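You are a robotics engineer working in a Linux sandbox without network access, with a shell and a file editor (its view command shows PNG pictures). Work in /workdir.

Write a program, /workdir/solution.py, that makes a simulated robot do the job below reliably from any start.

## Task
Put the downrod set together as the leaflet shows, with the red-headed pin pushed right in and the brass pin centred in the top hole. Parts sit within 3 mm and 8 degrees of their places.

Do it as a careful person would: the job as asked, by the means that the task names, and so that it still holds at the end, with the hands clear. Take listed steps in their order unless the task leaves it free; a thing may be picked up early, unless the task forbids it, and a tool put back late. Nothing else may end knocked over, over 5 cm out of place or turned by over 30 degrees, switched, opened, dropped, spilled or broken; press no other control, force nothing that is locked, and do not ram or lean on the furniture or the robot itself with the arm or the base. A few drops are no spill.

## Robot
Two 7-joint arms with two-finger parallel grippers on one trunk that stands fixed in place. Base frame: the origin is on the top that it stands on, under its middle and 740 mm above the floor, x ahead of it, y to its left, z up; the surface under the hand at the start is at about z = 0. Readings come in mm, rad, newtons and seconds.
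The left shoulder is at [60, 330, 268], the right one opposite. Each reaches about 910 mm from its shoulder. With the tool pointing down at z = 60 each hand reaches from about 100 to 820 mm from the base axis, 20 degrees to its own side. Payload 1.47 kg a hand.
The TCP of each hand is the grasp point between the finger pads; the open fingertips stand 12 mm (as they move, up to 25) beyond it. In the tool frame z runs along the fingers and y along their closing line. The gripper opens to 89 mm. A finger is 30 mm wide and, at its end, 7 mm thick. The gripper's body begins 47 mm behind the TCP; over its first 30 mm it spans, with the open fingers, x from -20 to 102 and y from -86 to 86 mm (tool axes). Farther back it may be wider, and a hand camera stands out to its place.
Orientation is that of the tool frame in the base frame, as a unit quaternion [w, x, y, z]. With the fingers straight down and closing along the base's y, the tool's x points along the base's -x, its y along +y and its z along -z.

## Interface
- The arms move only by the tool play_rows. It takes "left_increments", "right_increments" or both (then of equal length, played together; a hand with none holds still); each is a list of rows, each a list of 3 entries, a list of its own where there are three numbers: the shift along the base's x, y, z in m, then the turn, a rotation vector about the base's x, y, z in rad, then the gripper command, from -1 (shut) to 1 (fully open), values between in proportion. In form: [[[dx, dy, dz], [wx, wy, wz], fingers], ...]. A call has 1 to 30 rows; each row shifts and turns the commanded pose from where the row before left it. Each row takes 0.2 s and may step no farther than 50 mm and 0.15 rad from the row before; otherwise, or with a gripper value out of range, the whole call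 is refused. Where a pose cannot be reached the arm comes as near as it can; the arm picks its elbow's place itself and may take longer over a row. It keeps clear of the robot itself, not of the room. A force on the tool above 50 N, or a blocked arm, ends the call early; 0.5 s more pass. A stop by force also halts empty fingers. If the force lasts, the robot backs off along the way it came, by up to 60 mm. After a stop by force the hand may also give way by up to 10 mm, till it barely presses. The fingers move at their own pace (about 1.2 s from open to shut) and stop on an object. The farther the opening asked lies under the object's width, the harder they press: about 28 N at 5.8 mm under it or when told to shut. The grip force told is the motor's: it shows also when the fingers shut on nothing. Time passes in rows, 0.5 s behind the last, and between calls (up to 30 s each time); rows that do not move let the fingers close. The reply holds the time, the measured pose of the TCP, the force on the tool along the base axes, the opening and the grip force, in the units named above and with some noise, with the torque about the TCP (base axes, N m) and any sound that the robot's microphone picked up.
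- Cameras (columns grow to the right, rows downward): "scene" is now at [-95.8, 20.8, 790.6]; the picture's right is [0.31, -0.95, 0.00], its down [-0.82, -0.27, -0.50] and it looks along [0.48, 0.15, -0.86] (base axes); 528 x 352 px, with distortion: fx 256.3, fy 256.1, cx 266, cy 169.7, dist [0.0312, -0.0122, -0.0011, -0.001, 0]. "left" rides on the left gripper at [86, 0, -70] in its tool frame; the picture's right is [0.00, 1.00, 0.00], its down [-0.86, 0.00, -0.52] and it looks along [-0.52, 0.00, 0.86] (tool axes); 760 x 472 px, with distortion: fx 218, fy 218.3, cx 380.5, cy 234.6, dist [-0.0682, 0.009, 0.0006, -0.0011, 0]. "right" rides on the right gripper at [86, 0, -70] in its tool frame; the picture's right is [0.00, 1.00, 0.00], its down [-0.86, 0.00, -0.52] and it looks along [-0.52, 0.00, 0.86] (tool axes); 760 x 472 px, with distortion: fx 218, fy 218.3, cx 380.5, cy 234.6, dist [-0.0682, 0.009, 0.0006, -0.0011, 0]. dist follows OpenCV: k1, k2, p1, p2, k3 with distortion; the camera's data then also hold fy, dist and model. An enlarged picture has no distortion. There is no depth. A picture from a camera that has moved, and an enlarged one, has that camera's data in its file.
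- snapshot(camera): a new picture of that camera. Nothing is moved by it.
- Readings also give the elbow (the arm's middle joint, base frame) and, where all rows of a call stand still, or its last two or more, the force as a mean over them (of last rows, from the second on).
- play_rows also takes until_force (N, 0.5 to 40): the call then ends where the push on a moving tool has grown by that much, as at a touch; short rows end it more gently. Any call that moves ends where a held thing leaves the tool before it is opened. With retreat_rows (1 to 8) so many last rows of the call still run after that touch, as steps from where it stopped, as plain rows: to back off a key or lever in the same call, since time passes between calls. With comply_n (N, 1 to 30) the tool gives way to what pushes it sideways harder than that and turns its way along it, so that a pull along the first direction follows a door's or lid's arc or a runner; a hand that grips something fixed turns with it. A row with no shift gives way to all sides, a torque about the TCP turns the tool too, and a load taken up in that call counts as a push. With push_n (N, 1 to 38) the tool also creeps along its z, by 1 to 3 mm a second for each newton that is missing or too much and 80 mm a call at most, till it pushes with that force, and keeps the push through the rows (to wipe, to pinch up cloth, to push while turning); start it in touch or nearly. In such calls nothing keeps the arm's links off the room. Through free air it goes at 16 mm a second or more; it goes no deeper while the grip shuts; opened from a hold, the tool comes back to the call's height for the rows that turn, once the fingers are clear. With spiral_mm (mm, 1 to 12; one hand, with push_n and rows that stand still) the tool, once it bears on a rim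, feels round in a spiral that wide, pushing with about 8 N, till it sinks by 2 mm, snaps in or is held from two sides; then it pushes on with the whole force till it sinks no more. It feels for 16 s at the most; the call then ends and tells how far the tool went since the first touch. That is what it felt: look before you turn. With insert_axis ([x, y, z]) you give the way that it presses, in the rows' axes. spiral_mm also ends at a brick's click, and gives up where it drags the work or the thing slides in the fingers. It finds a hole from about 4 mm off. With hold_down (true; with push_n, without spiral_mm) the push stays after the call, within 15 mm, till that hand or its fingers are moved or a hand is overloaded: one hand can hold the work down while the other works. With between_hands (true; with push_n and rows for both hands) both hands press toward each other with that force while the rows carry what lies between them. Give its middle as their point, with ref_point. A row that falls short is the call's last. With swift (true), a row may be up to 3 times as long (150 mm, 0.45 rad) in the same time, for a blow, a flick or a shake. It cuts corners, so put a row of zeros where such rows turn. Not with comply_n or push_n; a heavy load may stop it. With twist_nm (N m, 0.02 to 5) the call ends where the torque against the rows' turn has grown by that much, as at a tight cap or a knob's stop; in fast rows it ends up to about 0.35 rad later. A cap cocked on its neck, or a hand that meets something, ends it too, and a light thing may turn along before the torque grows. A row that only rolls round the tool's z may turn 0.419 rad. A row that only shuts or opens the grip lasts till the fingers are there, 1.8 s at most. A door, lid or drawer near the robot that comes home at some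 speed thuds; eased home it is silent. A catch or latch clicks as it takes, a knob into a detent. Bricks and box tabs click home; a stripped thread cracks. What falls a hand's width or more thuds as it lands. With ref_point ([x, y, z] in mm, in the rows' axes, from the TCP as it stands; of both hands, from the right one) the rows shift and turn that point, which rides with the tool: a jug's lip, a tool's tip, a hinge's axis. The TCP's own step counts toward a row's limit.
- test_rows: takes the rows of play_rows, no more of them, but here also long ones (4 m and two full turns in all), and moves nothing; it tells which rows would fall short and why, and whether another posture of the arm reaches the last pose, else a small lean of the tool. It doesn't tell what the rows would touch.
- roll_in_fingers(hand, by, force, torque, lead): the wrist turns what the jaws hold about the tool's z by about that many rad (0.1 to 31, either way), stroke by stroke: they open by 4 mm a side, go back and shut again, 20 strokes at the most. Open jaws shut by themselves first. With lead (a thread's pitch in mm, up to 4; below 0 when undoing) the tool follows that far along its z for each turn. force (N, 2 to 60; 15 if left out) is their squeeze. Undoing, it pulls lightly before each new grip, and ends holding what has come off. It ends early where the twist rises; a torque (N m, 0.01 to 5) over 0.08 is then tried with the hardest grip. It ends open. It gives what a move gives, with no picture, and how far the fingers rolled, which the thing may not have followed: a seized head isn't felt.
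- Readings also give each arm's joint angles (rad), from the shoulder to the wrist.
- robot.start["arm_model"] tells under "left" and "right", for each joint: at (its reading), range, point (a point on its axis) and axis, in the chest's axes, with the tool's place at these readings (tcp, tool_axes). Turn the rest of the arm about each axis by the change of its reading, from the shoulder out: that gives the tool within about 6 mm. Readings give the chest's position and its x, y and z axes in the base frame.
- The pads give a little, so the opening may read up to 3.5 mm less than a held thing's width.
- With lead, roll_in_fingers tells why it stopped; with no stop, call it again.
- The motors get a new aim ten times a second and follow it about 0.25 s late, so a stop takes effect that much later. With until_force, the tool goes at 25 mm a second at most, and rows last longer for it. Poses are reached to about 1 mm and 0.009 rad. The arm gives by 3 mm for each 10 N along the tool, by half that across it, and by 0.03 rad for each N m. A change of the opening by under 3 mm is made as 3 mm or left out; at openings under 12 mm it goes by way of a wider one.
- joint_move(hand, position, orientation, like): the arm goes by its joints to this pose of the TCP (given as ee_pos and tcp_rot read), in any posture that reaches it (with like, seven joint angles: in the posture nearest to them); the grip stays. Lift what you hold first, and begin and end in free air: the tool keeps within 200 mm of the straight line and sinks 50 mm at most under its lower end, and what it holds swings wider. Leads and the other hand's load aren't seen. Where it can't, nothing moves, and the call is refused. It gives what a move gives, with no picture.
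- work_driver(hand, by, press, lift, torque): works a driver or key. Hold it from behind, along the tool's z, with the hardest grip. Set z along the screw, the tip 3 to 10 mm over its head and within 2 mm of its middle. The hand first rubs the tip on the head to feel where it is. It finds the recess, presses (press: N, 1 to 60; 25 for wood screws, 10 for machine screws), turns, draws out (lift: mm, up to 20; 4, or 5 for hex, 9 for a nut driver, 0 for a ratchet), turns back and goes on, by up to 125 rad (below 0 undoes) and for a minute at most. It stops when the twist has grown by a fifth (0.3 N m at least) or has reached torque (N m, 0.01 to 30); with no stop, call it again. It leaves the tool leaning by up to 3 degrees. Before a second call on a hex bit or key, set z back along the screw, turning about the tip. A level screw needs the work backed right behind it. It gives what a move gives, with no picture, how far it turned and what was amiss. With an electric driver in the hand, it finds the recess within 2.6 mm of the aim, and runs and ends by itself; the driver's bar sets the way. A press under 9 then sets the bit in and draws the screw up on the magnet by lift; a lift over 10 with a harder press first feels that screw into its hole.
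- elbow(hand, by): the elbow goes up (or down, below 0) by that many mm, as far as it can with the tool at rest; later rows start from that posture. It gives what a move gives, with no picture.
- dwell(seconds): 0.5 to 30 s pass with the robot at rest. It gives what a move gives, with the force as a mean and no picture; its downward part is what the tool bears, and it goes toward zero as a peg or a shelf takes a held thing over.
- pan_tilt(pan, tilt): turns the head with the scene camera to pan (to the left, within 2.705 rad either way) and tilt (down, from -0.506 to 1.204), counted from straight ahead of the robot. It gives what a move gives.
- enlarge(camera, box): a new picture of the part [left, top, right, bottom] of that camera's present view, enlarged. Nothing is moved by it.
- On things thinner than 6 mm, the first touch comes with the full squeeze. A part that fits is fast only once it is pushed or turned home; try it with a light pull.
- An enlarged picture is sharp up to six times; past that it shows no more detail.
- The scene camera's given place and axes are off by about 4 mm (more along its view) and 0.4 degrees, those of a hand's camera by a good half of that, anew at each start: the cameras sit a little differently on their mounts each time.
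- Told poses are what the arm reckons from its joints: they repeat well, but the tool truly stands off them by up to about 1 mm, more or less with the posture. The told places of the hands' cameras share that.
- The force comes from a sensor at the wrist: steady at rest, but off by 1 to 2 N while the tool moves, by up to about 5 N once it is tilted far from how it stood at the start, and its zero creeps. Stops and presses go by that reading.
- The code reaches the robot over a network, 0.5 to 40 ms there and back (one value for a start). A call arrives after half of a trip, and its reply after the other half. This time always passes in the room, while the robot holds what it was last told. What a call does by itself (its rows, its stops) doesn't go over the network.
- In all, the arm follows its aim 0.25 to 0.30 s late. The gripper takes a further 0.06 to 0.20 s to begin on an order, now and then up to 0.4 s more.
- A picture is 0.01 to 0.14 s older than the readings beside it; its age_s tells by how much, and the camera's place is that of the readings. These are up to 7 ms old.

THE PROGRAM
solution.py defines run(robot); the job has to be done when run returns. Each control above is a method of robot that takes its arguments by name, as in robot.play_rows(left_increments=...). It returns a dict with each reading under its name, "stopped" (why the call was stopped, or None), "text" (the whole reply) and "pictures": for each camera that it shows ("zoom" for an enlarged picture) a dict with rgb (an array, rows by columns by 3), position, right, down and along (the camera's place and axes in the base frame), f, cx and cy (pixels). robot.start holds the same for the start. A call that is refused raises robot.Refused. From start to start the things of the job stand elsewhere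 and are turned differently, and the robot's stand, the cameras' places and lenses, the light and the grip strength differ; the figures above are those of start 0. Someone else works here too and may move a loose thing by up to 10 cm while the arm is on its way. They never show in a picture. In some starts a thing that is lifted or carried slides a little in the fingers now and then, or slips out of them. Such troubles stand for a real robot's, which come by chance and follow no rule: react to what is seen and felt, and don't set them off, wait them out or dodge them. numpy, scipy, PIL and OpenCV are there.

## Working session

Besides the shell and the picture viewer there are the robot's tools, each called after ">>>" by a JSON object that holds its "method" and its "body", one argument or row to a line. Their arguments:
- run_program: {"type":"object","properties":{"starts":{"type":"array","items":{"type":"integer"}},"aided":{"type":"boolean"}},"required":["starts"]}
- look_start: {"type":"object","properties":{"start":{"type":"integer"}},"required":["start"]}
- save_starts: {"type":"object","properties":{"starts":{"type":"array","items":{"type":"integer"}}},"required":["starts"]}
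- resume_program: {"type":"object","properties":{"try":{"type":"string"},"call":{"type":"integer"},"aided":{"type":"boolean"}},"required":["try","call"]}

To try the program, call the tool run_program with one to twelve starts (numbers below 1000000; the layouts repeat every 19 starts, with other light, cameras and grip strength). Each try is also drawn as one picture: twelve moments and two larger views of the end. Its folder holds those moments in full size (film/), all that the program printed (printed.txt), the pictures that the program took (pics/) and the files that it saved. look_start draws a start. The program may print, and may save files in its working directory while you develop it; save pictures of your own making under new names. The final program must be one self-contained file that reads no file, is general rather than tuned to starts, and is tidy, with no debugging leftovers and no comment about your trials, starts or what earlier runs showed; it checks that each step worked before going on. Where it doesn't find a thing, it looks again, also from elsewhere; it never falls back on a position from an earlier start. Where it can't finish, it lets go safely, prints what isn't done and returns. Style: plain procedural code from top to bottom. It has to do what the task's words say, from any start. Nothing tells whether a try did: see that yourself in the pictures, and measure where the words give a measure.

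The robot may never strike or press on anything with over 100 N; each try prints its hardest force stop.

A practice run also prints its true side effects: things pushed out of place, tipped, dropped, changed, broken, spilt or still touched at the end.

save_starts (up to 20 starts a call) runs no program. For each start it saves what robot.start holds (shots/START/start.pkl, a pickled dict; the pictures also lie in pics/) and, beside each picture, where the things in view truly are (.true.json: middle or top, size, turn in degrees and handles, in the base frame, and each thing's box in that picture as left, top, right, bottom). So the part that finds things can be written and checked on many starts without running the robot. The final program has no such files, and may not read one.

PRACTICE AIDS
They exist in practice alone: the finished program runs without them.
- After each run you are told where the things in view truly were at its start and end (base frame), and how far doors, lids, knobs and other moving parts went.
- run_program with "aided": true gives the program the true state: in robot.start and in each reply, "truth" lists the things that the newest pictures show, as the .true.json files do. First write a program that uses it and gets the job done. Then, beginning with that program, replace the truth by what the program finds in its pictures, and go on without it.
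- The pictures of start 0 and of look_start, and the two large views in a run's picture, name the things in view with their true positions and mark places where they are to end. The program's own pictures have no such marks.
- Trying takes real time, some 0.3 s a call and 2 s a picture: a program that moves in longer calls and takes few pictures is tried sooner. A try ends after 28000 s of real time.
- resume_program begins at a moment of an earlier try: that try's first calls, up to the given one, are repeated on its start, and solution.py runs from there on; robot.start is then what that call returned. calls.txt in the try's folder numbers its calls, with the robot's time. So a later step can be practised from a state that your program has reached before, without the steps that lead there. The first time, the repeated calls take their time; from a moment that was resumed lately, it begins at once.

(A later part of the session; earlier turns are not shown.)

View /workdir/runs/029_start44/film.png

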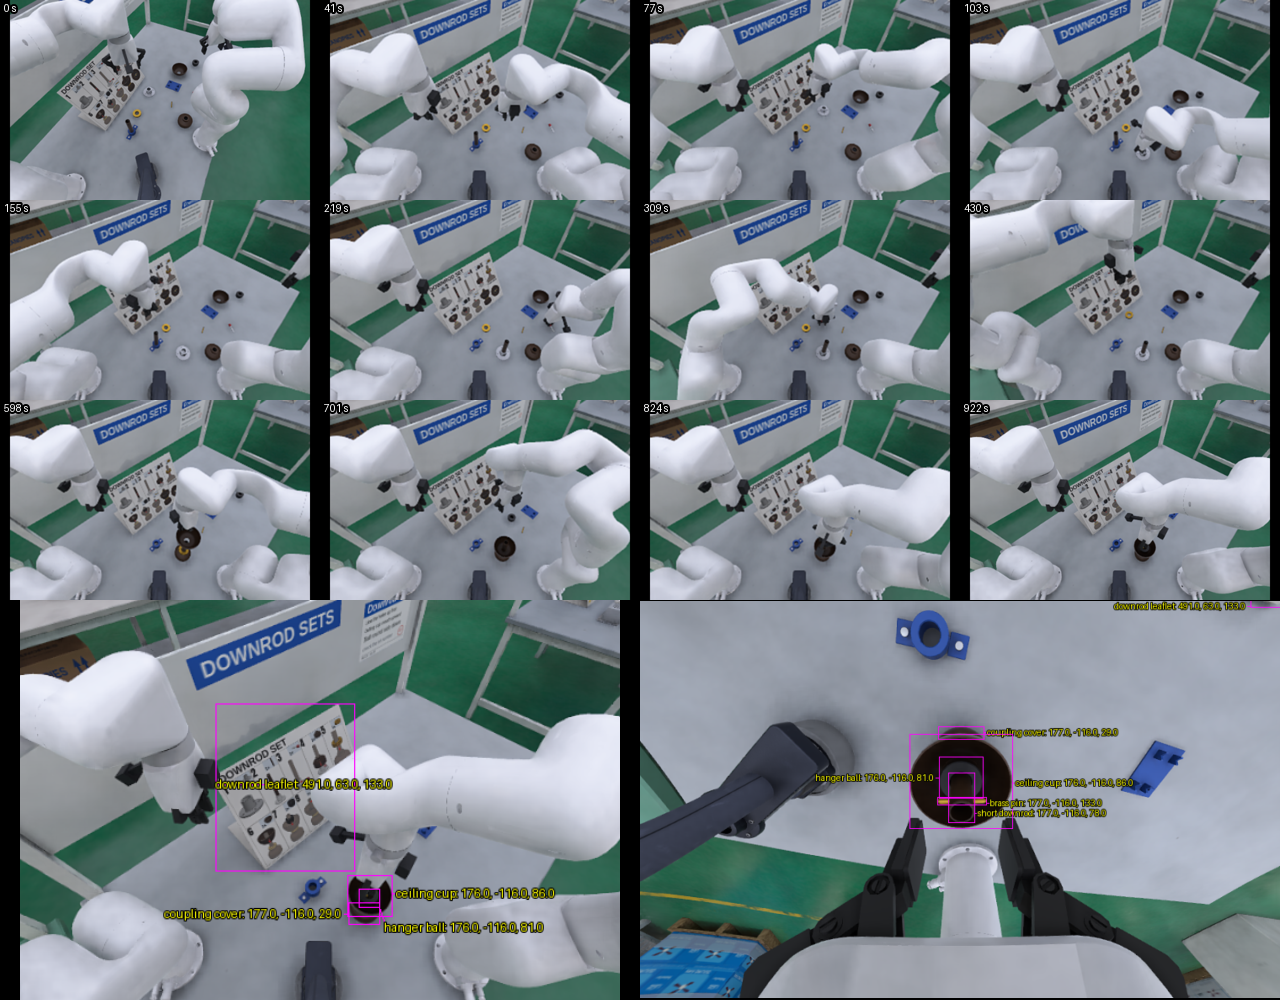

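```bash
cd /workdir && L=runs/029_start44/log.txt; sed -n '151,168p;276,313p' $L | cut -c1-230; echo ...; tail -16 $L | cut -c1-230
```

```text
 232.8 == STEP red
 240.4 r approach<close_in 27 [ 265.7 -195.8  171.9] yaw -87 lean 0 F [-0.1, 0.4, -0.1] w 17.9 q [ 0.2 -0.8  0.4  2.8  0.3  1.1  1.8]  
 241.4   elbow [ 0.3 -0.8  0.3  2.8  0.2  1.1  1.9] [-0.41  0.23  0.53]
 241.4   scan # 36 {'cover': [184.0, -272.0], 'brass': [310.0, -245.0], 'red': [209.0, -208.0]} (array([ 434.73, -308.01]), 45)
 241.4   fit red measure<close_in # [37] 0.55 at [ 209.27 -183.42    1.8 ] d [-0.8  -0.03  0.  ] rot [0.   0.   0.99] yaw -90.8
 244.4 r approach<close_in 4 [ 208.8 -198.8   71.7] yaw -91 lean 0 F [0.0, 0.7, -0.2] w 17.9 q [ 0.4 -0.8  0.5  3.1  0.5  0.8  2. ]  
 245.5   elbow [ 0.5 -0.8  0.3  3.2  0.3  0.8  2.1] [-0.58 -0.53  0.19]
 245.5   fit red measure<close_in # [37] 0.55 at [ 209.52 -183.61    2.68] d [ 0.25 -0.19  0.  ] rot [ 0.   -0.    0.01] yaw -90.8
 245.5   fit red measure<close_in # [37, 38] 0.53 at [ 209.29 -183.34    2.28] d [ 0.37 -0.23 -0.31] rot [-0.05  0.61 -0.  ] yaw -90.8
 245.5   take red {'cost': 36.6, 'room': 14.0, 'direct': 0.0}
 247.1 r move<take 1 [ 208.5 -198.3   71.7] yaw -91 lean 1 F [-0.3, 0.4, 0.0] w 17.9 q [ 0.5 -0.8  0.4  3.2  0.4  0.8  2.1]  
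 248.1 r feel<take 10 [ 208.5 -198.3   70. ] yaw -91 lean 1 F [-0.3, 0.5, -0.2] w 17.9 q [ 0.5 -0.8  0.4  3.2  0.4  0.8  2. ]  
 248.1 !! SETBACK the right arm fell short of its pose
 249.5 r grip<retreat 2 [ 208.4 -198.2   69.9] yaw -91 lean 1 F [-0.3, 0.4, -0.2] w 17.9 q [ 0.5 -0.8  0.4  3.2  0.4  0.8  2. ]  
 250.7 r move<back_off 1 [ 208.4 -198.2   70. ] yaw -91 lean 1 F [-0.2, 0.4, -0.3] w 17.9 q [ 0.5 -0.8  0.4  3.2  0.4  0.8  2. ]  
 253.8 r recover<run 10 [ 208.9 -198.5  278. ] yaw -91 lean 1 F [-0.1, 0.7, -0.5] w 17.9 q [ 0.3 -1.1  0.2  2.6  0.2  1.6  2. ]  
 253.8   scan # 39 {'ring': [321.0, -35.0], 'cover': [184.0, -273.0], 'brass': [310.0, -245.0], 'red': [209.0, -209.0]} (array([ 434.17, -308.11]), 45)
 253.8 == STEP red
 405.2   fit coupling refit_coupling<refit_hole # [66] 0.64 at [ 176.79 -116.17    0.03] d [-0.63  0.67 -0.03] rot [ 0.    0.   -0.38] yaw 148.8
 407.0     step [-0.07 -0.12  0.  ] at [ 214.6 -126.1   37.3] F [ 0.44 -0.94  0.1 ]
 408.6     step [-1.38  0.81  0.  ] at [ 212.9 -125.8   37.1] F [1.06 0.38 0.05]
 410.2     step [0.16 0.27 0.  ] at [ 212.9 -125.7   37.1] F [ 0.32  0.03 -0.21]
 410.2   fit coupling refit_coupling<refit_hole # [67] 0.64 at [ 176.27 -116.2     0.14] d [-0.52 -0.03  0.11] rot [ 0.    0.   -0.01] yaw 148.8
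 412.0 l grip<let_go 2 [ 212.8 -124.8   37.2] yaw 148 lean 35 F [-0.1, -0.3, 0.0] w 22.4 q [-0.1  0.7  1.1  2.4 -0.1  0.2 -2.7]  
 413.4 l move<back_off 2 [ 232.1 -136.    37.2] yaw 148 lean 35 F [-0.1, -0.1, -0.2] w 22.4 q [-0.   0.8  1.1  2.3 -0.2  0.3 -2.7]  
 413.4   no way left [ 176.27 -116.2   198.  ] yaw 57 strain 5 room 29.6 from room 9.8
 415.2 l measure_set<pin_offset 18 [ 232.4 -136.    37. ] yaw 148 lean 35 F [-0.2, -0.3, 0.5] w 22.4 q [-0.2  0.9  1.1  2.3 -0.7  0.4 -2.3] stopped in row 1 (left hand): the arm was blocked (forearm on something outside); the comm
 415.2 !! SETBACK stopped in row 1 (left hand): the arm was blocked (forearm on something outside); the commanded pose is now the measured one
 417.0 l recover<run 10 [ 228.6 -138.7   48.8] yaw 147 lean 35 F [0.2, -0.2, -0.2] w 49.7 q [-0.2  0.9  1.1  2.3 -0.6  0.3 -2.4] stopped in row 3 (left hand): the arm was blocked; the commanded pose is now the measured  
 419.4 l recover<run 9 [ 225.9 -139.5  135.2] yaw 147 lean 35 F [0.1, -0.2, -0.4] w 49.7 q [-0.3  0.8  1.4  2.3 -0.4  0.5 -2.5] stopped in row 5 (left hand): the arm was blocked; the commanded pose is now the measured  
 421.4 l recover<run 5 [ 226.2 -139.4  280.4] yaw 147 lean 35 F [0.1, -0.1, -0.3] w 49.7 q [-0.5  0.7  1.8  2.1 -0.2  0.9 -2.4]  
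 422.9   elbow [-1.   0.2  2.1  2.1  0.5  0.9 -2.9] [-0.19  0.07 -0.22]
 422.9   scan # 68 {'cover': [183.0, -273.0], 'brass': [308.0, -245.0]} (array([ 433.4 , -308.55]), 45)
 422.9 == STEP red
 422.9   no way left [ 176.27 -116.2   198.  ] yaw 57 strain 5 room 29.6 from room 30.0
 422.9   no way left [ 176.27 -116.2   198.  ] yaw 31 strain 2 room 29.6 from room 30.0
 429.7 l unwind<park 23 [350.6   0.  379.6] yaw -49 lean 0 F [-0.2, -0.3, -0.1] w 19.5 q [-1.7  0.1  2.6  1.7 -0.1  1.5  0.1]  
 438.6 l park<measure_set 16 [211.6 178.1 339.6] yaw 69 lean 0 F [0.1, 0.0, -0.1] w 19.5 q [ 0.4 -0.9  0.2  2.4  0.2  1.6  1.8]  
 445.2 r measure_set<pin_offset 28 [ 176.2 -116.8  197.2] yaw 57 lean 1 F [-0.6, 0.5, 0.0] w 49.9 q [ 1.  -0.8  0.1  2.8  0.1  1.2  0. ]  
 445.2   fit rod refit_rod<measure_set # [69] 0.76 at [ 176.15 -116.24    4.74] d [-0.12 -0.04 -0.26] rot [-0.14  0.21  0.  ] yaw 146.8
 445.2   fit coupling refit_coupling<pin_offset # [70] 0.74 at [ 176.78 -115.9     0.05] d [ 0.1  -0.02 -0.08] rot [0.   0.   0.09] yaw 148.9
 445.2   fit red pin_offset<check_pin # [70] 0.20 at [ 155.9  -103.4    22.25] d [-0.25 -0.08  1.66] rot [-0.4  0.8  0. ] yaw 149.1
 445.2   fit red pin_offset<check_pin # [70] 0.50 at [ 159.97 -105.42   22.02] d [-0.02  0.29  3.19] rot [-0.01  0.4   0.  ] yaw 148.9
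 445.2   fit red pin_offset<check_pin # [70] 0.75 at [ 160.07 -105.58   21.88] d [0.12 0.2  0.36] rot [-0.26 -0.2  -0.  ] yaw -31.0
 445.2   fit red pin_offset<check_pin # [70] 0.31 at [ 162.81 -107.55   22.27] d [-0.27 -0.07  0.72] rot [-0.46  0.88  0.  ] yaw 149.1
 445.2   fit red pin_offset<check_pin # [70] 0.31 at [ 162.87 -107.54   22.24] d [-0.24 -0.02 -2.23] rot [-0.41  0.8   0.  ] yaw 149.1
 445.2   fit red pin_offset<check_pin # [70] 0.15 at [ 166.59 -109.88   22.2 ] d [-0.2  -0.11 -0.84] rot [-0.44  0.62 -0.  ] yaw 149.1
 445.2   fit red pin_offset<check_pin # [70] 0.11 at [ 169.29 -111.46   22.14] d [-0.14 -0.07 -0.71] rot [-0.3   0.43  0.  ] yaw 149.1
 445.2   fit red pin_offset<check_pin # [70] 0.34 at [ 172.07 -113.64   20.45] d [ 1.55 -0.5  -0.2 ] rot [-1.27 -4.52 -0.  ] yaw -30.5
 445.2   fit red pin_offset<check_pin # [70] 0.22 at [ 174.37 -114.25   21.99] d [ 0.01  0.16 -0.92] rot [0.24 0.03 0.  ] yaw 148.8
 445.2   fit red pin_offset<check_pin # [70] 0.11 at [ 177.96 -116.65   22.07] d [-0.07 -0.03  0.39] rot [-0.03  0.17  0.  ] yaw 148.9
 445.2   fit red pin_offset<check_pin # [70] 0.09 at [ 179.31 -117.53   22.09] d [-0.09 -0.09 -1.  ] rot [-0.18  0.23  0.  ] yaw 149.0
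 445.2   fit red pin_offset<check_pin # [70] 0.08 at [ 182.84 -119.64   22.04] d [-0.04 -0.08  0.12] rot [-0.07  0.06 -0.  ] yaw 148.9
 445.2   fit red pin_offset<check_pin # [70] 0.08 at [ 185.12 -121.02   22.08] d [-0.08 -0.08 -0.22] rot [-0.17  0.21 -0.  ] yaw 149.0
 445.2   fit red pin_offset<check_pin # [70] 0.07 at [ 187.84 -122.91   22.11] d [-0.11 -0.29  0.09] rot [-0.15  0.2   0.  ] yaw 149.0
 445.2 == STEP cover
...
 920.6   fit brass pin_offset<check_pin # [140] 0.35 at [ 168.56 -110.83  133.04] d [-0.04 -0.14 -0.87] rot [ 0.05 -0.05  0.  ] yaw -32.2
 920.6   fit brass pin_offset<check_pin # [140] 0.33 at [ 170.54 -112.05  132.84] d [ 0.16 -0.12 -1.54] rot [ 0.29 -0.63 -0.  ] yaw -32.3
 920.6   fit brass pin_offset<check_pin # [140] 0.38 at [ 173.84 -114.23  133.29] d [-0.29 -0.21 -0.59] rot [-0.19  0.66  0.  ] yaw 147.9
 920.6   fit brass pin_offset<check_pin # [140] 0.27 at [ 177.99 -116.8   133.18] d [-0.18 -0.17  1.29] rot [-0.14  0.35  0.  ] yaw 147.9
 920.6   fit brass pin_offset<check_pin # [140] 0.27 at [ 178.41 -117.17  133.4 ] d [-0.4  -0.26 -1.16] rot [-0.5   0.97  0.  ] yaw 148.1
 920.6   fit brass pin_offset<check_pin # [140] 0.21 at [ 181.69 -119.16  133.25] d [-0.25 -0.21 -0.32] rot [-0.23  0.55 -0.  ] yaw 147.9
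 920.6   fit brass pin_offset<check_pin # [140] 0.21 at [ 184.93 -121.18  133.18] d [-0.18 -0.18  0.5 ] rot [-0.33  0.39 -0.  ] yaw 148.0
 920.6   fit brass pin_offset<check_pin # [140] 0.20 at [ 184.96 -121.19  133.2 ] d [-0.2  -0.18 -2.47] rot [-0.3   0.45  0.  ] yaw 148.0
 920.6   unreachable (row 14: joint 6, 7 at its end (1 is at the shoulder)/28) right [ 371.28 -547.96  340.  ] yaw -150 lean 0
 920.6   unreachable (row 16: joint 6, 7 at its end (1 is at the shoulder)/30) right [ 232.07 -575.75  340.  ] yaw -170 lean 0
 920.6   unreachable (row 16: joint 6, 7 at its end (1 is at the shoulder)/28) right [ 289.36 -490.6   340.  ] yaw -150 lean 0
 920.6   unreachable (row 15: joint 6, 7 at its end (1 is at the shoulder)/26) right [ 301.48 -394.7   340.  ] yaw -130 lean 0
 920.6   unreachable (row 14: joint 6, 7 at its end (1 is at the shoulder)/24) right [ 280. -330.  340.] yaw -115 lean 0
 920.6   unreachable (row 13: joint 6, 7 at its end (1 is at the shoulder)/22) right [ 267.67 -274.35  340.  ] yaw -100 lean 0
 920.6   unreachable (row 12: joint 6, 7 at its end (1 is at the shoulder)/20) right [ 246.2 -222.5  340. ] yaw -85 lean 0
 920.6   unreachable (row 11: joint 6, 7 at its end (1 is at the shoulder)/18) right [ 212.03 -177.97  340.  ] yaw -70 lean 0
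```

```bash
cd /workdir && sed -n '176,262p' runs/029_start41/log.txt | cut -c1-200; echo; sed -n '22,42p' runs/029_start39/log.txt | cut -c1-200
```

```text
 302.0 == STEP ring
 308.1 l approach<close_in 23 [442.1 413.5 170.2] yaw 90 lean 0 F [0.0, -0.2, 0.0] w 67.2 q [-0.1 -0.2 -0.1  2.4 -0.   0.9  1.4]  
 308.1   scan # 45 {'ring': [503.0, 413.0]} (array([290.87,  76.88]), 0)
 308.1   fit ring measure<close_in # [46] 0.73 at [502.94 412.82   0.  ] d [ 0.14 -0.25  0.  ] rot [0. 0. 0.] yaw 0.0
 310.6 l approach<close_in 4 [503.  412.   69.3] yaw 105 lean 0 F [0.3, -0.1, 0.0] w 67.2 q [-0.1  0.2 -0.1  2.3  0.   0.6  1.6]  
 310.6   fit ring measure<close_in # [47] 0.73 at [503.13 413.1    0.  ] d [0.19 0.29 0.  ] rot [0. 0. 0.] yaw 0.0
 310.6   take ring {'cost': 0.0, 'room': 24.4, 'direct': 1.0}
 312.0 l move<take 1 [502.9 412.   69.4] yaw 105 lean 0 F [0.1, 0.0, 0.1] w 67.2 q [-0.1  0.2 -0.1  2.3  0.   0.6  1.6]  
 315.0 l feel<take 10 [503.  412.8  24.8] yaw 105 lean 0 F [0.3, 0.0, 0.2] w 67.2 q [-0.1  0.3 -0.1  2.3  0.   0.5  1.6]  
 317.3 l grip<take 2 [503.1 412.8  24.8] yaw 105 lean 0 F [0.4, 0.0, 0.3] w 46.8 q [-0.1  0.3 -0.1  2.3  0.   0.5  1.6]  
 318.9 l move<back_off 3 [503.1 412.8  69.8] yaw 105 lean 0 F [0.3, 0.0, -0.1] w 46.8 q [-0.1  0.2 -0.1  2.3  0.   0.6  1.6]  
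 326.5 l thread<step 30 [222.1   0.3 199.6] yaw -90 lean 0 F [0.2, 0.0, -0.1] w 46.8 q [ 0.7 -0.3  0.4  2.4  0.1  1.  -0.6]  
 327.4   fit rod refit_rod<thread # [48] 0.39 at [223.54 -64.88   7.63] d [1.42 4.4  2.63] rot [ 1.01 -0.29  0.  ] yaw -74.8
 327.4 !! SETBACK the rod is not where it was left
 329.1 l recover<run 3 [222.8   0.1 279.4] yaw -90 lean 0 F [0.1, -0.1, -0.2] w 46.8 q [ 0.7 -0.4  0.4  2.3  0.1  1.3 -0.6]  
 330.0   scan # 49 {'cup': [410.0, -91.0], 'brass': [440.0, 24.0]} (array([290.41,  74.7 ]), 0)
 330.0 == STEP ring
 332.4 l thread<step 3 [221.8  -0.1 199.1] yaw -90 lean 0 F [0.1, -0.1, -0.1] w 46.8 q [ 0.7 -0.3  0.4  2.4  0.1  1.  -0.6]  
 333.2   fit rod refit_rod<thread # [50] 0.38 at [217.11 -73.04   5.16] d [-5.01 -3.76  0.16] rot [-0.55  1.33 -0.  ] yaw -74.8
 333.2 !! SETBACK the rod is not where it was left
 335.0 l recover<run 3 [221.7  -0.3 280. ] yaw -90 lean 0 F [0.2, 0.0, -0.3] w 46.8 q [ 0.7 -0.4  0.4  2.3  0.1  1.3 -0.6]  
 335.9   scan # 51 {'cup': [410.0, -91.0], 'brass': [441.0, 24.0]} (array([290.69,  74.89]), 0)
 335.9   fit ring put_down<recover # [52] 0.79 at [221.96  -0.45 255.28] d [-0.01  0.09 -0.05] rot [ 0.14 -0.07 -0.  ] yaw 165.1
 340.2 l put_down<recover 12 [259.9 199.9  79.3] yaw -30 lean 0 F [0.0, 0.0, -0.3] w 46.8 q [ 0.4 -0.6  0.3  3.   0.2  0.7 -0.1]  
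 340.2   fit ring put_down<recover # [53] 0.77 at [260.19 199.75  54.55] d [ 0.   -0.01 -0.01] rot [-0.01  0.04 -0.  ] yaw -135.0
 341.5 l move<put_down 1 [259.6 200.3  74.5] yaw -30 lean 0 F [0.1, 0.0, -0.2] w 46.8 q [ 0.4 -0.6  0.3  3.   0.2  0.7 -0.1]  
 344.5 l feel<put_down 10 [260.  200.   25.1] yaw -30 lean 0 F [0.4, -0.1, 0.7] w 46.8 q [ 0.4 -0.3  0.3  3.1  0.2  0.4 -0.1]  
 346.0 l grip<let_go 2 [260.1 200.   25.1] yaw -30 lean 0 F [0.1, 0.1, 0.3] w 57.1 q [ 0.4 -0.3  0.3  3.1  0.2  0.4 -0.1]  
 347.8 l move<back_off 4 [259.9 200.2  85. ] yaw -30 lean 0 F [0.0, 0.0, 0.1] w 57.1 q [ 0.4 -0.6  0.3  3.   0.2  0.7 -0.1]  
 347.8 == STEP ring
 349.9 l approach<close_in 4 [290.5 251.9 169. ] yaw -30 lean 0 F [0.1, -0.1, 0.1] w 67.2 q [ 0.2 -0.8  0.1  2.9  0.1  1.1 -0.3]  
 349.9   scan # 54 {'ring': [260.0, 200.0]} (array([290.82,  76.33]), 0)
 349.9   fit ring measure<close_in # [55] 0.71 at [259.71 199.86   0.  ] d [-0.26 -0.24  0.  ] rot [0. 0. 0.] yaw 0.0
 352.6 l approach<close_in 4 [259.3 200.4  68.9] yaw -30 lean 0 F [0.2, -0.2, 0.1] w 67.2 q [ 0.4 -0.5  0.3  3.   0.2  0.6 -0.1]  
 352.6   fit ring measure<close_in # [56] 0.70 at [259.75 199.85   0.  ] d [ 0.03 -0.    0.  ] rot [0. 0. 0.] yaw 0.0
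 352.6   take ring {'cost': 0.0, 'room': 30.0, 'direct': 1.0}
 354.2 l move<take 1 [259.2 199.3  69.2] yaw -30 lean 0 F [0.2, 0.1, 0.1] w 67.2 q [ 0.4 -0.5  0.3  3.   0.2  0.6 -0.1]  
 356.9 l feel<take 9 [259.6 199.8  24.4] yaw -30 lean 0 F [0.3, 0.0, 0.1] w 67.2 q [ 0.4 -0.3  0.3  3.1  0.2  0.4 -0.1]  
 358.9 l grip<take 2 [259.6 199.8  24.4] yaw -30 lean 0 F [0.2, 0.1, 0.3] w 46.8 q [ 0.4 -0.3  0.3  3.1  0.2  0.4 -0.1]  
 360.4 l move<back_off 3 [260.1 199.9  69.2] yaw -30 lean 0 F [0.0, -0.2, -0.3] w 46.8 q [ 0.4 -0.5  0.3  3.   0.2  0.6 -0.1]  
 363.5 l thread<step 10 [222.1  -0.6 199.9] yaw -90 lean 0 F [0.1, 0.0, -0.3] w 46.8 q [ 0.7 -0.3  0.4  2.4  0.1  1.  -0.6]  
 364.4   fit rod refit_rod<thread # [57] 0.39 at [217.15 -73.04   5.34] d [-4.97 -3.76  0.34] rot [-0.63  1.37 -0.  ] yaw -74.8
 364.4 !! SETBACK the rod is not where it was left
 366.1 l recover<run 3 [221.6  -0.6 280.3] yaw -90 lean 0 F [0.1, 0.0, -0.5] w 46.8 q [ 0.7 -0.4  0.4  2.3  0.1  1.3 -0.6]  
 367.0   scan # 58 {'cup': [410.0, -91.0], 'brass': [440.0, 24.0]} (array([290.36,  75.11]), 0)
 367.0 == STEP ring
 369.5 l thread<step 3 [222.1   0.5 199.6] yaw -90 lean 0 F [0.1, 0.0, -0.2] w 46.8 q [ 0.7 -0.3  0.4  2.4  0.2  1.  -0.6]  
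 370.3   fit rod refit_rod<thread # [59] 0.37 at [222.55 -64.7    4.9 ] d [ 0.43  4.58 -0.1 ] rot [ 0.77 -0.3  -0.  ] yaw -74.8
 370.3 !! SETBACK the rod is not where it was left
 372.1 l recover<run 3 [222.4  -0.2 280.2] yaw -90 lean 0 F [0.2, 0.0, -0.4] w 46.8 q [ 0.7 -0.4  0.4  2.3  0.1  1.3 -0.6]  
 372.9   scan # 60 {'cup': [410.0, -91.0], 'brass': [441.0, 24.0]} (array([290.34,  74.67]), 0)
 372.9 == STEP ring
 375.4 l thread<step 3 [222.4   0.5 198.9] yaw -90 lean 0 F [0.1, -0.1, 0.0] w 46.8 q [ 0.7 -0.3  0.4  2.4  0.2  1.  -0.6]  
 376.2   fit rod refit_rod<thread # [61] 0.38 at [222.62 -64.68   5.09] d [0.5  4.59 0.09] rot [1.05 0.03 0.  ] yaw -74.8
 376.2 !! SETBACK the rod is not where it was left
 378.0 l recover<run 3 [223.    0.5 280.1] yaw -90 lean 0 F [0.2, -0.2, -0.3] w 46.8 q [ 0.7 -0.4  0.4  2.3  0.1  1.3 -0.6]  
 378.9   scan # 62 {'cup': [410.0, -91.0], 'brass': [440.0, 24.0]} (array([290.35,  74.73]), 0)
 378.9   fit ring put_down<recover # [63] 0.79 at [222.64   0.27 255.54] d [0.   0.1  0.01] rot [ 0.02 -0.21  0.  ] yaw -59.9
 383.3 l put_down<recover 12 [259.6 200.2  79.3] yaw -30 lean 0 F [0.1, -0.1, -0.2] w 46.8 q [ 0.4 -0.6  0.3  3.   0.2  0.7 -0.1]  
 383.3   fit ring put_down<recover # [64] 0.76 at [259.6  200.02  55.16] d [ 0.02  0.01 -0.03] rot [-0.    0.07 -0.  ] yaw -0.1
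 384.6 l move<put_down 1 [259.9 200.   74.6] yaw -30 lean 0 F [0.1, 0.0, -0.1] w 46.8 q [ 0.4 -0.6  0.3  3.   0.2  0.7 -0.1]  
 387.6 l feel<put_down 10 [260.1 199.7  25. ] yaw -30 lean 0 F [0.3, -0.1, -0.1] w 46.8 q [ 0.4 -0.3  0.3  3.1  0.2  0.4 -0.1]  
 389.3 l grip<let_go 2 [260.1 199.7  25. ] yaw -30 lean 0 F [0.2, -0.2, 0.2] w 56.9 q [ 0.4 -0.3  0.3  3.1  0.2  0.4 -0.1]  
 391.1 l move<back_off 4 [260.4 200.1  84.9] yaw -30 lean 0 F [0.1, -0.1, 0.1] w 56.9 q [ 0.4 -0.6  0.3  3.   0.2  0.7 -0.1]  
 391.1 == STEP ring
 393.2 l approach<close_in 4 [290.  252.1 170.5] yaw -30 lean 0 F [0.2, -0.1, 0.1] w 66.7 q [ 0.2 -0.8  0.1  2.9  0.1  1.1 -0.3]  
 393.2   scan # 65 {'ring': [260.0, 200.0]} (array([290.95,  76.4 ]), 0)
 393.2   fit ring measure<close_in # [66] 0.72 at [260.08 199.53   0.  ] d [-0.38 -0.02  0.  ] rot [0. 0. 0.] yaw 0.0
 396.0 l approach<close_in 4 [259.8 199.8  69. ] yaw -30 lean 0 F [0.3, -0.2, 0.3] w 66.7 q [ 0.4 -0.5  0.3  3.   0.2  0.6 -0.1]  
 396.0   fit ring measure<close_in # [67] 0.69 at [260.05 199.54   0.  ] d [-0.02  0.02  0.  ] rot [0. 0. 0.] yaw 0.0
 396.0   take ring {'cost': 0.0, 'room': 30.0, 'direct': 1.0}
 397.5 l move<take 1 [259.9 199.8  69.2] yaw -30 lean 0 F [0.3, -0.1, 0.3] w 66.7 q [ 0.4 -0.5  0.3  3.   0.2  0.6 -0.1]  
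 400.3 l feel<take 9 [259.9 199.6  24. ] yaw -30 lean 0 F [0.1, -0.2, 0.1] w 66.7 q [ 0.4 -0.3  0.3  3.1  0.2  0.4 -0.1]  
 402.2 l grip<take 2 [260.  199.5  24. ] yaw -30 lean 0 F [0.1, -0.2, 0.3] w 46.3 q [ 0.4 -0.3  0.3  3.1  0.2  0.4 -0.1]  
 403.8 l move<back_off 3 [259.7 199.8  69.1] yaw -30 lean 0 F [0.2, 0.0, -0.2] w 46.3 q [ 0.4 -0.5  0.3  3.   0.2  0.6 -0.1]  
 406.9 l thread<step 10 [221.8  -0.3 199.8] yaw -90 lean 0 F [0.2, -0.2, -0.3] w 46.3 q [ 0.7 -0.3  0.4  2.4  0.1  1.  -0.6]  
 407.7   fit rod refit_rod<thread # [68] 0.42 at [216.73 -73.14   5.23] d [-5.39 -3.87  0.23] rot [-0.99  1.62 -0.  ] yaw -74.8
 407.7   fit ring measure_load<thread # [69] 0.78 at [221.8    0.23 175.92] d [-0.09  0.1  -0.05] rot [-0.02 -0.14 -0.  ] yaw -60.1
 409.8 l move<thread 4 [220.9 -70.8 198.9] yaw -90 lean 0 F [0.3, 0.0, -0.2] w 46.3 q [ 0.7 -0.1  0.5  2.2  0.1  1.  -0.4]  
 411.6 l feel<lower 4 [220.8 -70.7 179.2] yaw -90 lean 0 F [0.0, -0.1, -0.2] w 46.3 q [ 0.7 -0.1  0.5  2.3  0.   0.9 -0.4]  
 414.4 l feel<lower 9 [220.9 -70.5 165.7] yaw -90 lean 0 F [0.2, -0.1, 0.0] w 46.3 q [ 0.7 -0.1  0.5  2.3  0.   0.9 -0.4]  
 417.7 l feel<lower 12 [221.  -70.3 107.6] yaw -90 lean 0 F [0.2, 0.0, -0.1] w 46.3 q [ 0.7  0.1  0.5  2.4 -0.   0.7 -0.3]  
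 419.5 l grip<let_go 2 [221.2 -70.8 107.5] yaw -90 lean 0 F [0.2, -0.2, 0.1] w 57.6 q [ 0.7  0.1  0.5  2.3 -0.   0.7 -0.3]  
 421.8 l move<back_off 7 [221.7 -70.6 197.9] yaw -90 lean 0 F [0.2, -0.2, 0.0] w 57.6 q [ 0.7 -0.1  0.5  2.2  0.1  1.  -0.4]  
 423.4 l measure_set<check_seat 3 [221.3 -70.5 197.8] yaw -75 lean 0 F [0.2, -0.1, 0.2] w 57.6 q [ 0.7 -0.1  0.5  2.2  0.1  1.  -0.2]  
 424.2   fit rod refit_rod<measure_set # [70] 0.76 at [222.34 -68.66   5.02] d [1.51 1.98 0.02] rot [ 0.34 -0.02  0.29] yaw -74.5
 424.2   fit ring check_seat<step # [71] 0.74 at [222.71 -69.22  52.02] d [ 0.4   0.31 -0.38] rot [0.4 0.2 0. ] yaw 0.0

  49.2 l grip<take 2 [354.2 108.   40.2] yaw -30 lean 0 F [0.3, -0.3, 0.3] w 31.5 q [ 0.   0.1  0.6  2.6 -0.1  0.5  0.2]  
  51.0 l move<back_off 4 [353.9 107.8  85.4] yaw -30 lean 0 F [-0.2, 0.2, -2.6] w 31.5 q [ 0.1 -0.1  0.6  2.6  0.1  0.6  0.1]  
  57.8 l put_down<set_coupling 14 [ 240.2 -159.8   95.5] yaw 31 lean 0 F [0.1, 0.4, -2.5] w 31.5 q [ 0.6  0.4  0.7  2.  -0.3  0.8  2. ]  
  58.9   elbow [ 0.8  0.4  0.5  2.  -0.2  0.8  1.9] [ 0.05  0.13 -0.1 ]
  60.1 l move<put_down 1 [ 240.2 -159.3   90.6] yaw 31 lean 0 F [0.0, -0.2, -2.5] w 31.5 q [ 0.8  0.4  0.5  2.  -0.2  0.8  1.9]  
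  63.3 l feel<put_down 11 [ 239.8 -159.    40.9] yaw 31 lean 0 F [0.0, 0.1, -2.2] w 31.5 q [ 0.8  0.5  0.4  2.  -0.3  0.7  2. ]  
  64.9 l grip<let_go 2 [ 240.2 -160.    41. ] yaw 31 lean 0 F [0.0, -0.1, 0.2] w 41.2 q [ 0.8  0.5  0.4  2.  -0.3  0.7  2. ]  
  66.7 l move<back_off 4 [ 239.7 -159.9  100.7] yaw 32 lean 0 F [0.2, 0.5, -0.4] w 41.2 q [ 0.8  0.4  0.5  2.  -0.2  0.8  1.9]  
  68.9 l calibrate<calibrate 6 [ 239.5 -159.   260.5] yaw 16 lean 0 F [0.2, 0.2, 0.0] w 41.2 q [ 0.7  0.2  0.5  1.8 -0.1  1.2  1.6]  
  72.3 l calibrate<calibrate 7 [ 239.2 -158.6   80. ] yaw 16 lean 0 F [0.2, 0.1, 0.2] w 41.2 q [ 0.8  0.4  0.5  2.  -0.3  0.8  1.7]  
  76.9 l calibrate<calibrate 13 [ 238.9 -159.1  149.9] yaw -70 lean 0 F [0.6, -0.2, 0.4] w 41.2 q [ 0.5  0.3  0.7  2.  -0.3  1.   0.2]  
  78.1   elbow [ 0.8  0.3  0.4  2.  -0.1  0.9  0.1] [0.55 0.19 0.53]
  82.0 l calibrate<calibrate 14 [ 239.4 -159.5   79.9] yaw -156 lean 0 F [0.7, 0.4, 0.1] w 41.2 q [ 0.7  0.4  0.6  2.  -0.3  0.8 -1.3]  
  83.1   elbow [ 1.   0.4  0.3  2.  -0.1  0.8 -1.4] [ 0.1  -0.19 -0.17]
  86.0 l calibrate<calibrate 9 [ 240.  -159.   260.5] yaw -156 lean 0 F [0.6, 0.0, -0.3] w 41.2 q [ 0.9  0.2  0.3  1.8 -0.1  1.2 -1.5]  
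  86.0 !! SETBACK the coupling was not where it was expected
  87.9 l recover<run 1 [ 239.9 -159.1  280. ] yaw -156 lean 0 F [0.1, -0.3, 0.3] w 41.2 q [ 0.9  0.2  0.3  1.7 -0.1  1.3 -1.5]  
  87.9   attitude coupling find_fallen<scan # [10] 0.64 mid [300.25 -87.4   18.38] axis [-0.01 -0.01  1.  ]
  87.9   scan # 10 {'cup': [203.0, 16.0], 'brass': [301.0, 246.0], 'coupling': [300.0, -87.0]} (array([241.66, 124.23]), 0)
  87.9 == STEP coupling
  93.7 l approach<close_in 14 [352.1 -56.8 191.7] yaw -60 lean 0 F [0.3, 0.0, -0.1] w 51.2 q [ 0.8  0.1  0.2  2.  -0.   1.  -0.1]  
```

```bash
cd /workdir && L=runs/029_start44/log.txt; grep -v "fit \|step \[" $L | tail -32 | cut -c1-200; sed -n '208,262p' $L | grep -v "fit \|step \[" | cut -c1-200; cat dev/fk.py | head -60; cat dev/show.py
```

```text
 829.7 r grip<let_go 2 [ 176.6 -115.9  109.3] yaw 150 lean 0 F [-0.7, 0.7, 1.2] w 56.4 q [-0.4 -0.3  1.3  2.5 -2.7 -0.8  1.1]  
 831.9 r move<back_off 6 [ 177.1 -116.1  199.1] yaw 150 lean 0 F [-0.7, 0.8, 0.7] w 56.4 q [-0.2 -0.5  1.   2.4 -2.7 -1.1  1. ]  
 833.1 r measure_set<check_seat 1 [ 177.3 -116.1  197.9] yaw 148 lean 0 F [-0.6, 0.5, 0.7] w 56.4 q [-0.2 -0.5  1.   2.4 -2.7 -1.1  1. ]  
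 834.3   elbow [ 0.1 -0.3  0.8  2.4 -2.9 -1.   1.3] [0.21 0.89 0.93]
 834.3 == STEP brass
 841.3 r approach<close_in 24 [ 289.9 -221.2  171.6] yaw -25 lean 0 F [-0.8, 0.4, 0.7] w 18.5 q [-1.3 -0.9  1.1  2.5 -2.3 -1.3  3. ]  
 842.2   elbow [-1.2 -0.8  1.2  2.4 -2.4 -1.2  3.1] [-0.11  0.54  0.42]
 842.2   scan # 126 {'brass': [291.0, -287.0]} (array([ 434.5 , -305.83]), 45)
 844.9 r approach<close_in 4 [ 265.4 -275.2   71.8] yaw -26 lean 0 F [-0.5, 0.4, 0.7] w 18.5 q [-1.4 -0.8  1.3  2.8 -2.1 -1.   2.6]  
 846.2   elbow [-1.3 -0.4  1.3  2.7 -2.5 -0.7  3. ] [-0.02  0.21  0.56]
 846.2   take brass {'cost': 0.0, 'room': 30.0, 'direct': 1.0}
 848.0 r move<take 1 [ 265.6 -275.2   71.8] yaw -26 lean 0 F [-0.6, 0.4, 0.6] w 18.5 q [-1.3 -0.4  1.3  2.7 -2.5 -0.7  3. ]  
 851.0 r feel<take 10 [ 266.  -275.4   26.5] yaw -26 lean 0 F [-0.5, 0.5, 0.9] w 18.5 q [-1.6 -0.5  1.6  2.8 -2.1 -0.7  2.7]  
 852.8 r feel<take 6 [ 265.7 -275.3   25.3] yaw -26 lean 0 F [-0.5, 0.2, 1.4] w 18.5 q [-1.6 -0.5  1.6  2.8 -2.1 -0.6  2.7] stopped in row 6 (right hand): the force on the tool changed by as much as w
 854.8 r grip<take 2 [ 265.7 -275.3   25.2] yaw -25 lean 0 F [-0.3, 0.4, 0.9] w 6.0 q [-1.6 -0.5  1.6  2.8 -2.1 -0.6  2.7]  
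 856.4 r move<back_off 3 [ 266.1 -275.3   70.5] yaw -25 lean 0 F [-0.3, 0.4, 0.3] w 6.0 q [-1.4 -0.6  1.3  2.7 -2.3 -0.8  2.8]  
 864.1 r fit_pin<step 29 [ 265.2 -171.4  154.9] yaw 148 lean 0 F [-0.4, 0.6, 0.4] w 6.0 q [-0.5 -0.2  1.   2.4 -2.9 -0.9  0.9]  
 866.2 r feel<fit_pin 1 [ 265.2 -171.4  154.9] yaw 148 lean 0 F [-0.4, 0.6, 0.4] w 6.0 q [-0.5 -0.2  1.   2.4 -2.9 -0.9  0.9]  
 868.5 r move<fit_pin 5 [ 233.1 -151.6  155.6] yaw 148 lean 1 F [-0.3, 0.4, 0.4] w 6.0 q [-0.4 -0.3  1.   2.4 -2.8 -0.9  0.9]  
 870.0 r move<fit_pin 1 [ 228.8 -149.4  155.6] yaw 148 lean 0 F [-0.5, 0.6, 0.5] w 6.0 q [-0.4 -0.3  1.   2.4 -2.8 -0.9  1. ]  
 913.5 r grip<let_go 2 [ 199.8 -130.6  155. ] yaw 148 lean 0 F [-0.6, 0.4, 0.3] w 16.1 q [-0.3 -0.4  1.   2.4 -2.8 -0.9  1. ]  
 915.0 r move<back_off 2 [ 218.5 -142.3  154.8] yaw 148 lean 0 F [-0.6, 0.3, 0.5] w 16.1 q [-0.3 -0.3  1.   2.4 -2.8 -0.9  1. ]  
 919.0 r measure_set<pin_offset 14 [ 176.7 -115.8  198.9] yaw 58 lean 0 F [-0.3, 0.3, 0.4] w 49.9 q [-0.6 -0.9  1.   2.5 -2.4 -1.3  2.2]  
 920.6   elbow [ 0.2 -0.3  0.7  2.4 -2.9 -1.   2.9] [ 0.45 -0.1   0.43]
 920.6   unreachable (row 14: joint 6, 7 at its end (1 is at the shoulder)/28) right [ 371.28 -547.96  340.  ] yaw -150 lean 0
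 920.6   unreachable (row 16: joint 6, 7 at its end (1 is at the shoulder)/30) right [ 232.07 -575.75  340.  ] yaw -170 lean 0
 920.6   unreachable (row 16: joint 6, 7 at its end (1 is at the shoulder)/28) right [ 289.36 -490.6   340.  ] yaw -150 lean 0
 920.6   unreachable (row 15: joint 6, 7 at its end (1 is at the shoulder)/26) right [ 301.48 -394.7   340.  ] yaw -130 lean 0
 920.6   unreachable (row 14: joint 6, 7 at its end (1 is at the shoulder)/24) right [ 280. -330.  340.] yaw -115 lean 0
 920.6   unreachable (row 13: joint 6, 7 at its end (1 is at the shoulder)/22) right [ 267.67 -274.35  340.  ] yaw -100 lean 0
 920.6   unreachable (row 12: joint 6, 7 at its end (1 is at the shoulder)/20) right [ 246.2 -222.5  340. ] yaw -85 lean 0
 920.6   unreachable (row 11: joint 6, 7 at its end (1 is at the shoulder)/18) right [ 212.03 -177.97  340.  ] yaw -70 lean 0
 317.2 == STEP red
 320.5 l approach<close_in 5 [369.2 -60.4 172.2] yaw -56 lean 0 F [0.0, -0.2, 0.0] w 24.7 q [ 1.   0.2 -0.1  2.   0.   1.  -0.1]  
 320.5   scan # 50 {'ring': [320.0, -35.0], 'brass': [310.0, -245.0], 'red': [336.0, -117.0]} (array([ 433.4 , -308.55]), 45)
 323.3 l approach<close_in 4 [318.3 -94.7  72.8] yaw -53 lean 0 F [0.1, -0.2, 0.0] w 24.7 q [ 1.1  0.3 -0.   2.1  0.   0.7  0.1]  
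 325.3 l approach<close_in 1 [318.5 -94.9  73.9] yaw -54 lean 1 F [-0.1, 0.2, 0.2] w 24.7 q [ 1.1  0.3 -0.   2.1  0.   0.7  0.1]  
 325.3   take red {'cost': 4.6, 'room': 10.2, 'direct': 1.0}
 327.0 l move<take 1 [318.5 -94.7  73.8] yaw -54 lean 1 F [0.0, 0.1, 0.0] w 24.7 q [ 1.1  0.3 -0.   2.1  0.   0.7  0.1]  
 330.0 l feel<take 10 [318.7 -94.6  28.9] yaw -54 lean 1 F [0.0, 0.0, 0.4] w 24.7 q [ 1.1  0.4 -0.1  2.1  0.1  0.6  0. ]  
 332.0 l grip<take 2 [318.7 -94.6  28.9] yaw -54 lean 1 F [0.1, 0.0, 0.3] w 12.7 q [ 1.1  0.4 -0.1  2.1  0.1  0.6  0. ]  
 333.6 l move<back_off 3 [318.4 -94.2  73.8] yaw -54 lean 1 F [-0.1, -0.2, 0.1] w 12.7 q [ 1.1  0.3 -0.1  2.1  0.   0.7  0. ]  
 341.7 l fit_pin<step 30 [ 265.  -157.5   87.2] yaw 148 lean 35 F [0.0, 0.2, -0.1] w 12.7 q [ 0.   0.6  1.1  2.2  0.1  0.5 -2.9]  
 342.8   elbow [ 0.1  0.5  0.9  2.2  0.3  0.5 -3. ] [-0.06 -0.44  0.32]
 346.0 l feel<fit_pin 11 [ 264.8 -157.2   36.3] yaw 148 lean 35 F [-0.2, 0.0, -0.2] w 12.7 q [ 0.   0.8  1.   2.2 -0.1  0.4 -2.8]  
 347.6 l move<fit_pin 2 [ 254.2 -150.4   37.6] yaw 148 lean 35 F [0.0, -0.1, -0.2] w 12.7 q [-0.   0.8  1.   2.2 -0.1  0.4 -2.8]  
 349.0 l move<fit_pin 1 [ 250.  -147.9   37.8] yaw 148 lean 35 F [-0.1, 0.0, -0.2] w 12.7 q [-0.   0.8  1.   2.3 -0.1  0.3 -2.8]  
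import pickle,numpy as np
from scipy.spatial.transform import Rotation as R
np.set_printoptions(precision=1,suppress=True)
s=pickle.load(open('/workdir/shots/0/start.pkl','rb'))
def fk(hand,q):
    m=s['arm_model'][hand]; P=np.array(m['point']+[m['tcp']],float); A=np.array(m['axis']+np.array(m['tool_axes']).tolist(),float)
    for i in range(7):
        r=R.from_rotvec(A[i]*(q[i]-m['at'][i])).as_matrix()
        P[i+1:]=(P[i+1:]-P[i])@r.T+P[i]; A[i+1:]=A[i+1:]@r.T
    return P+[0,0,267.9],A
if __name__=='__main__':
    for h,q in [('right',[1.7,1.0,-0.1,2.6,1.2,-1.3,0.4]),('left',[1.,0.8,-0.2,1.8,1.2,1.7,-2.7]),('left',[0,0.4,-0.1,2.6,1.4,1.3,-3.0])]:
        P,A=fk(h,q); print(h,'elbow',P[3],'W1',P[4],'W2',P[6],'tcp',P[7],'z',A[9].round(2).tolist(),'x',A[7].round(2).tolist())
import sys,pickle,glob,cv2,numpy as np
sys.path.insert(0,'/workdir/dev')
from rect import tile
# show.py cols scale run:idx,idx ...
cols,sc=int(sys.argv[1]),float(sys.argv[2]); ims=[]
for a in sys.argv[3:]:
    run,idx=a.split(':'); d=sorted(glob.glob(f'/workdir/runs/*{run}'))[-1]; L=pickle.load(open(d+'/log.pkl','rb'))
    for a in idx.split(','):
        for i in ([int(a)] if a.lstrip('-').isdigit() else [i for i,e in enumerate(L) if a in e['tag']]):
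            e=L[i]; im=(255*(cv2.imdecode(e['jpg'],1)[...,::-1]/255.)**0.75).astype(np.uint8).copy()
            for uv,s in e['draw'].values():
                for u,v in uv: cv2.circle(im,(int(round(u)),int(round(v))),1 if sc<0.8 else 0,(0,255,0),-1)
            im=cv2.resize(im[::-1,::-1],None,fx=sc,fy=sc,interpolation=cv2.INTER_AREA); cv2.putText(im,f"{run[-7:]} #{i} {e['tag'][:28]} {e['h'][0]}",(3,14),0,0.45,(0,255,255),1); ims.append(im)
cv2.imwrite('/workdir/pics/m1.png',tile(ims,cols))
```

```bash
cd /workdir && python3 dev/show.py 2 0.8 029_start41:48,50,68,70
```

```text
(no output)
```

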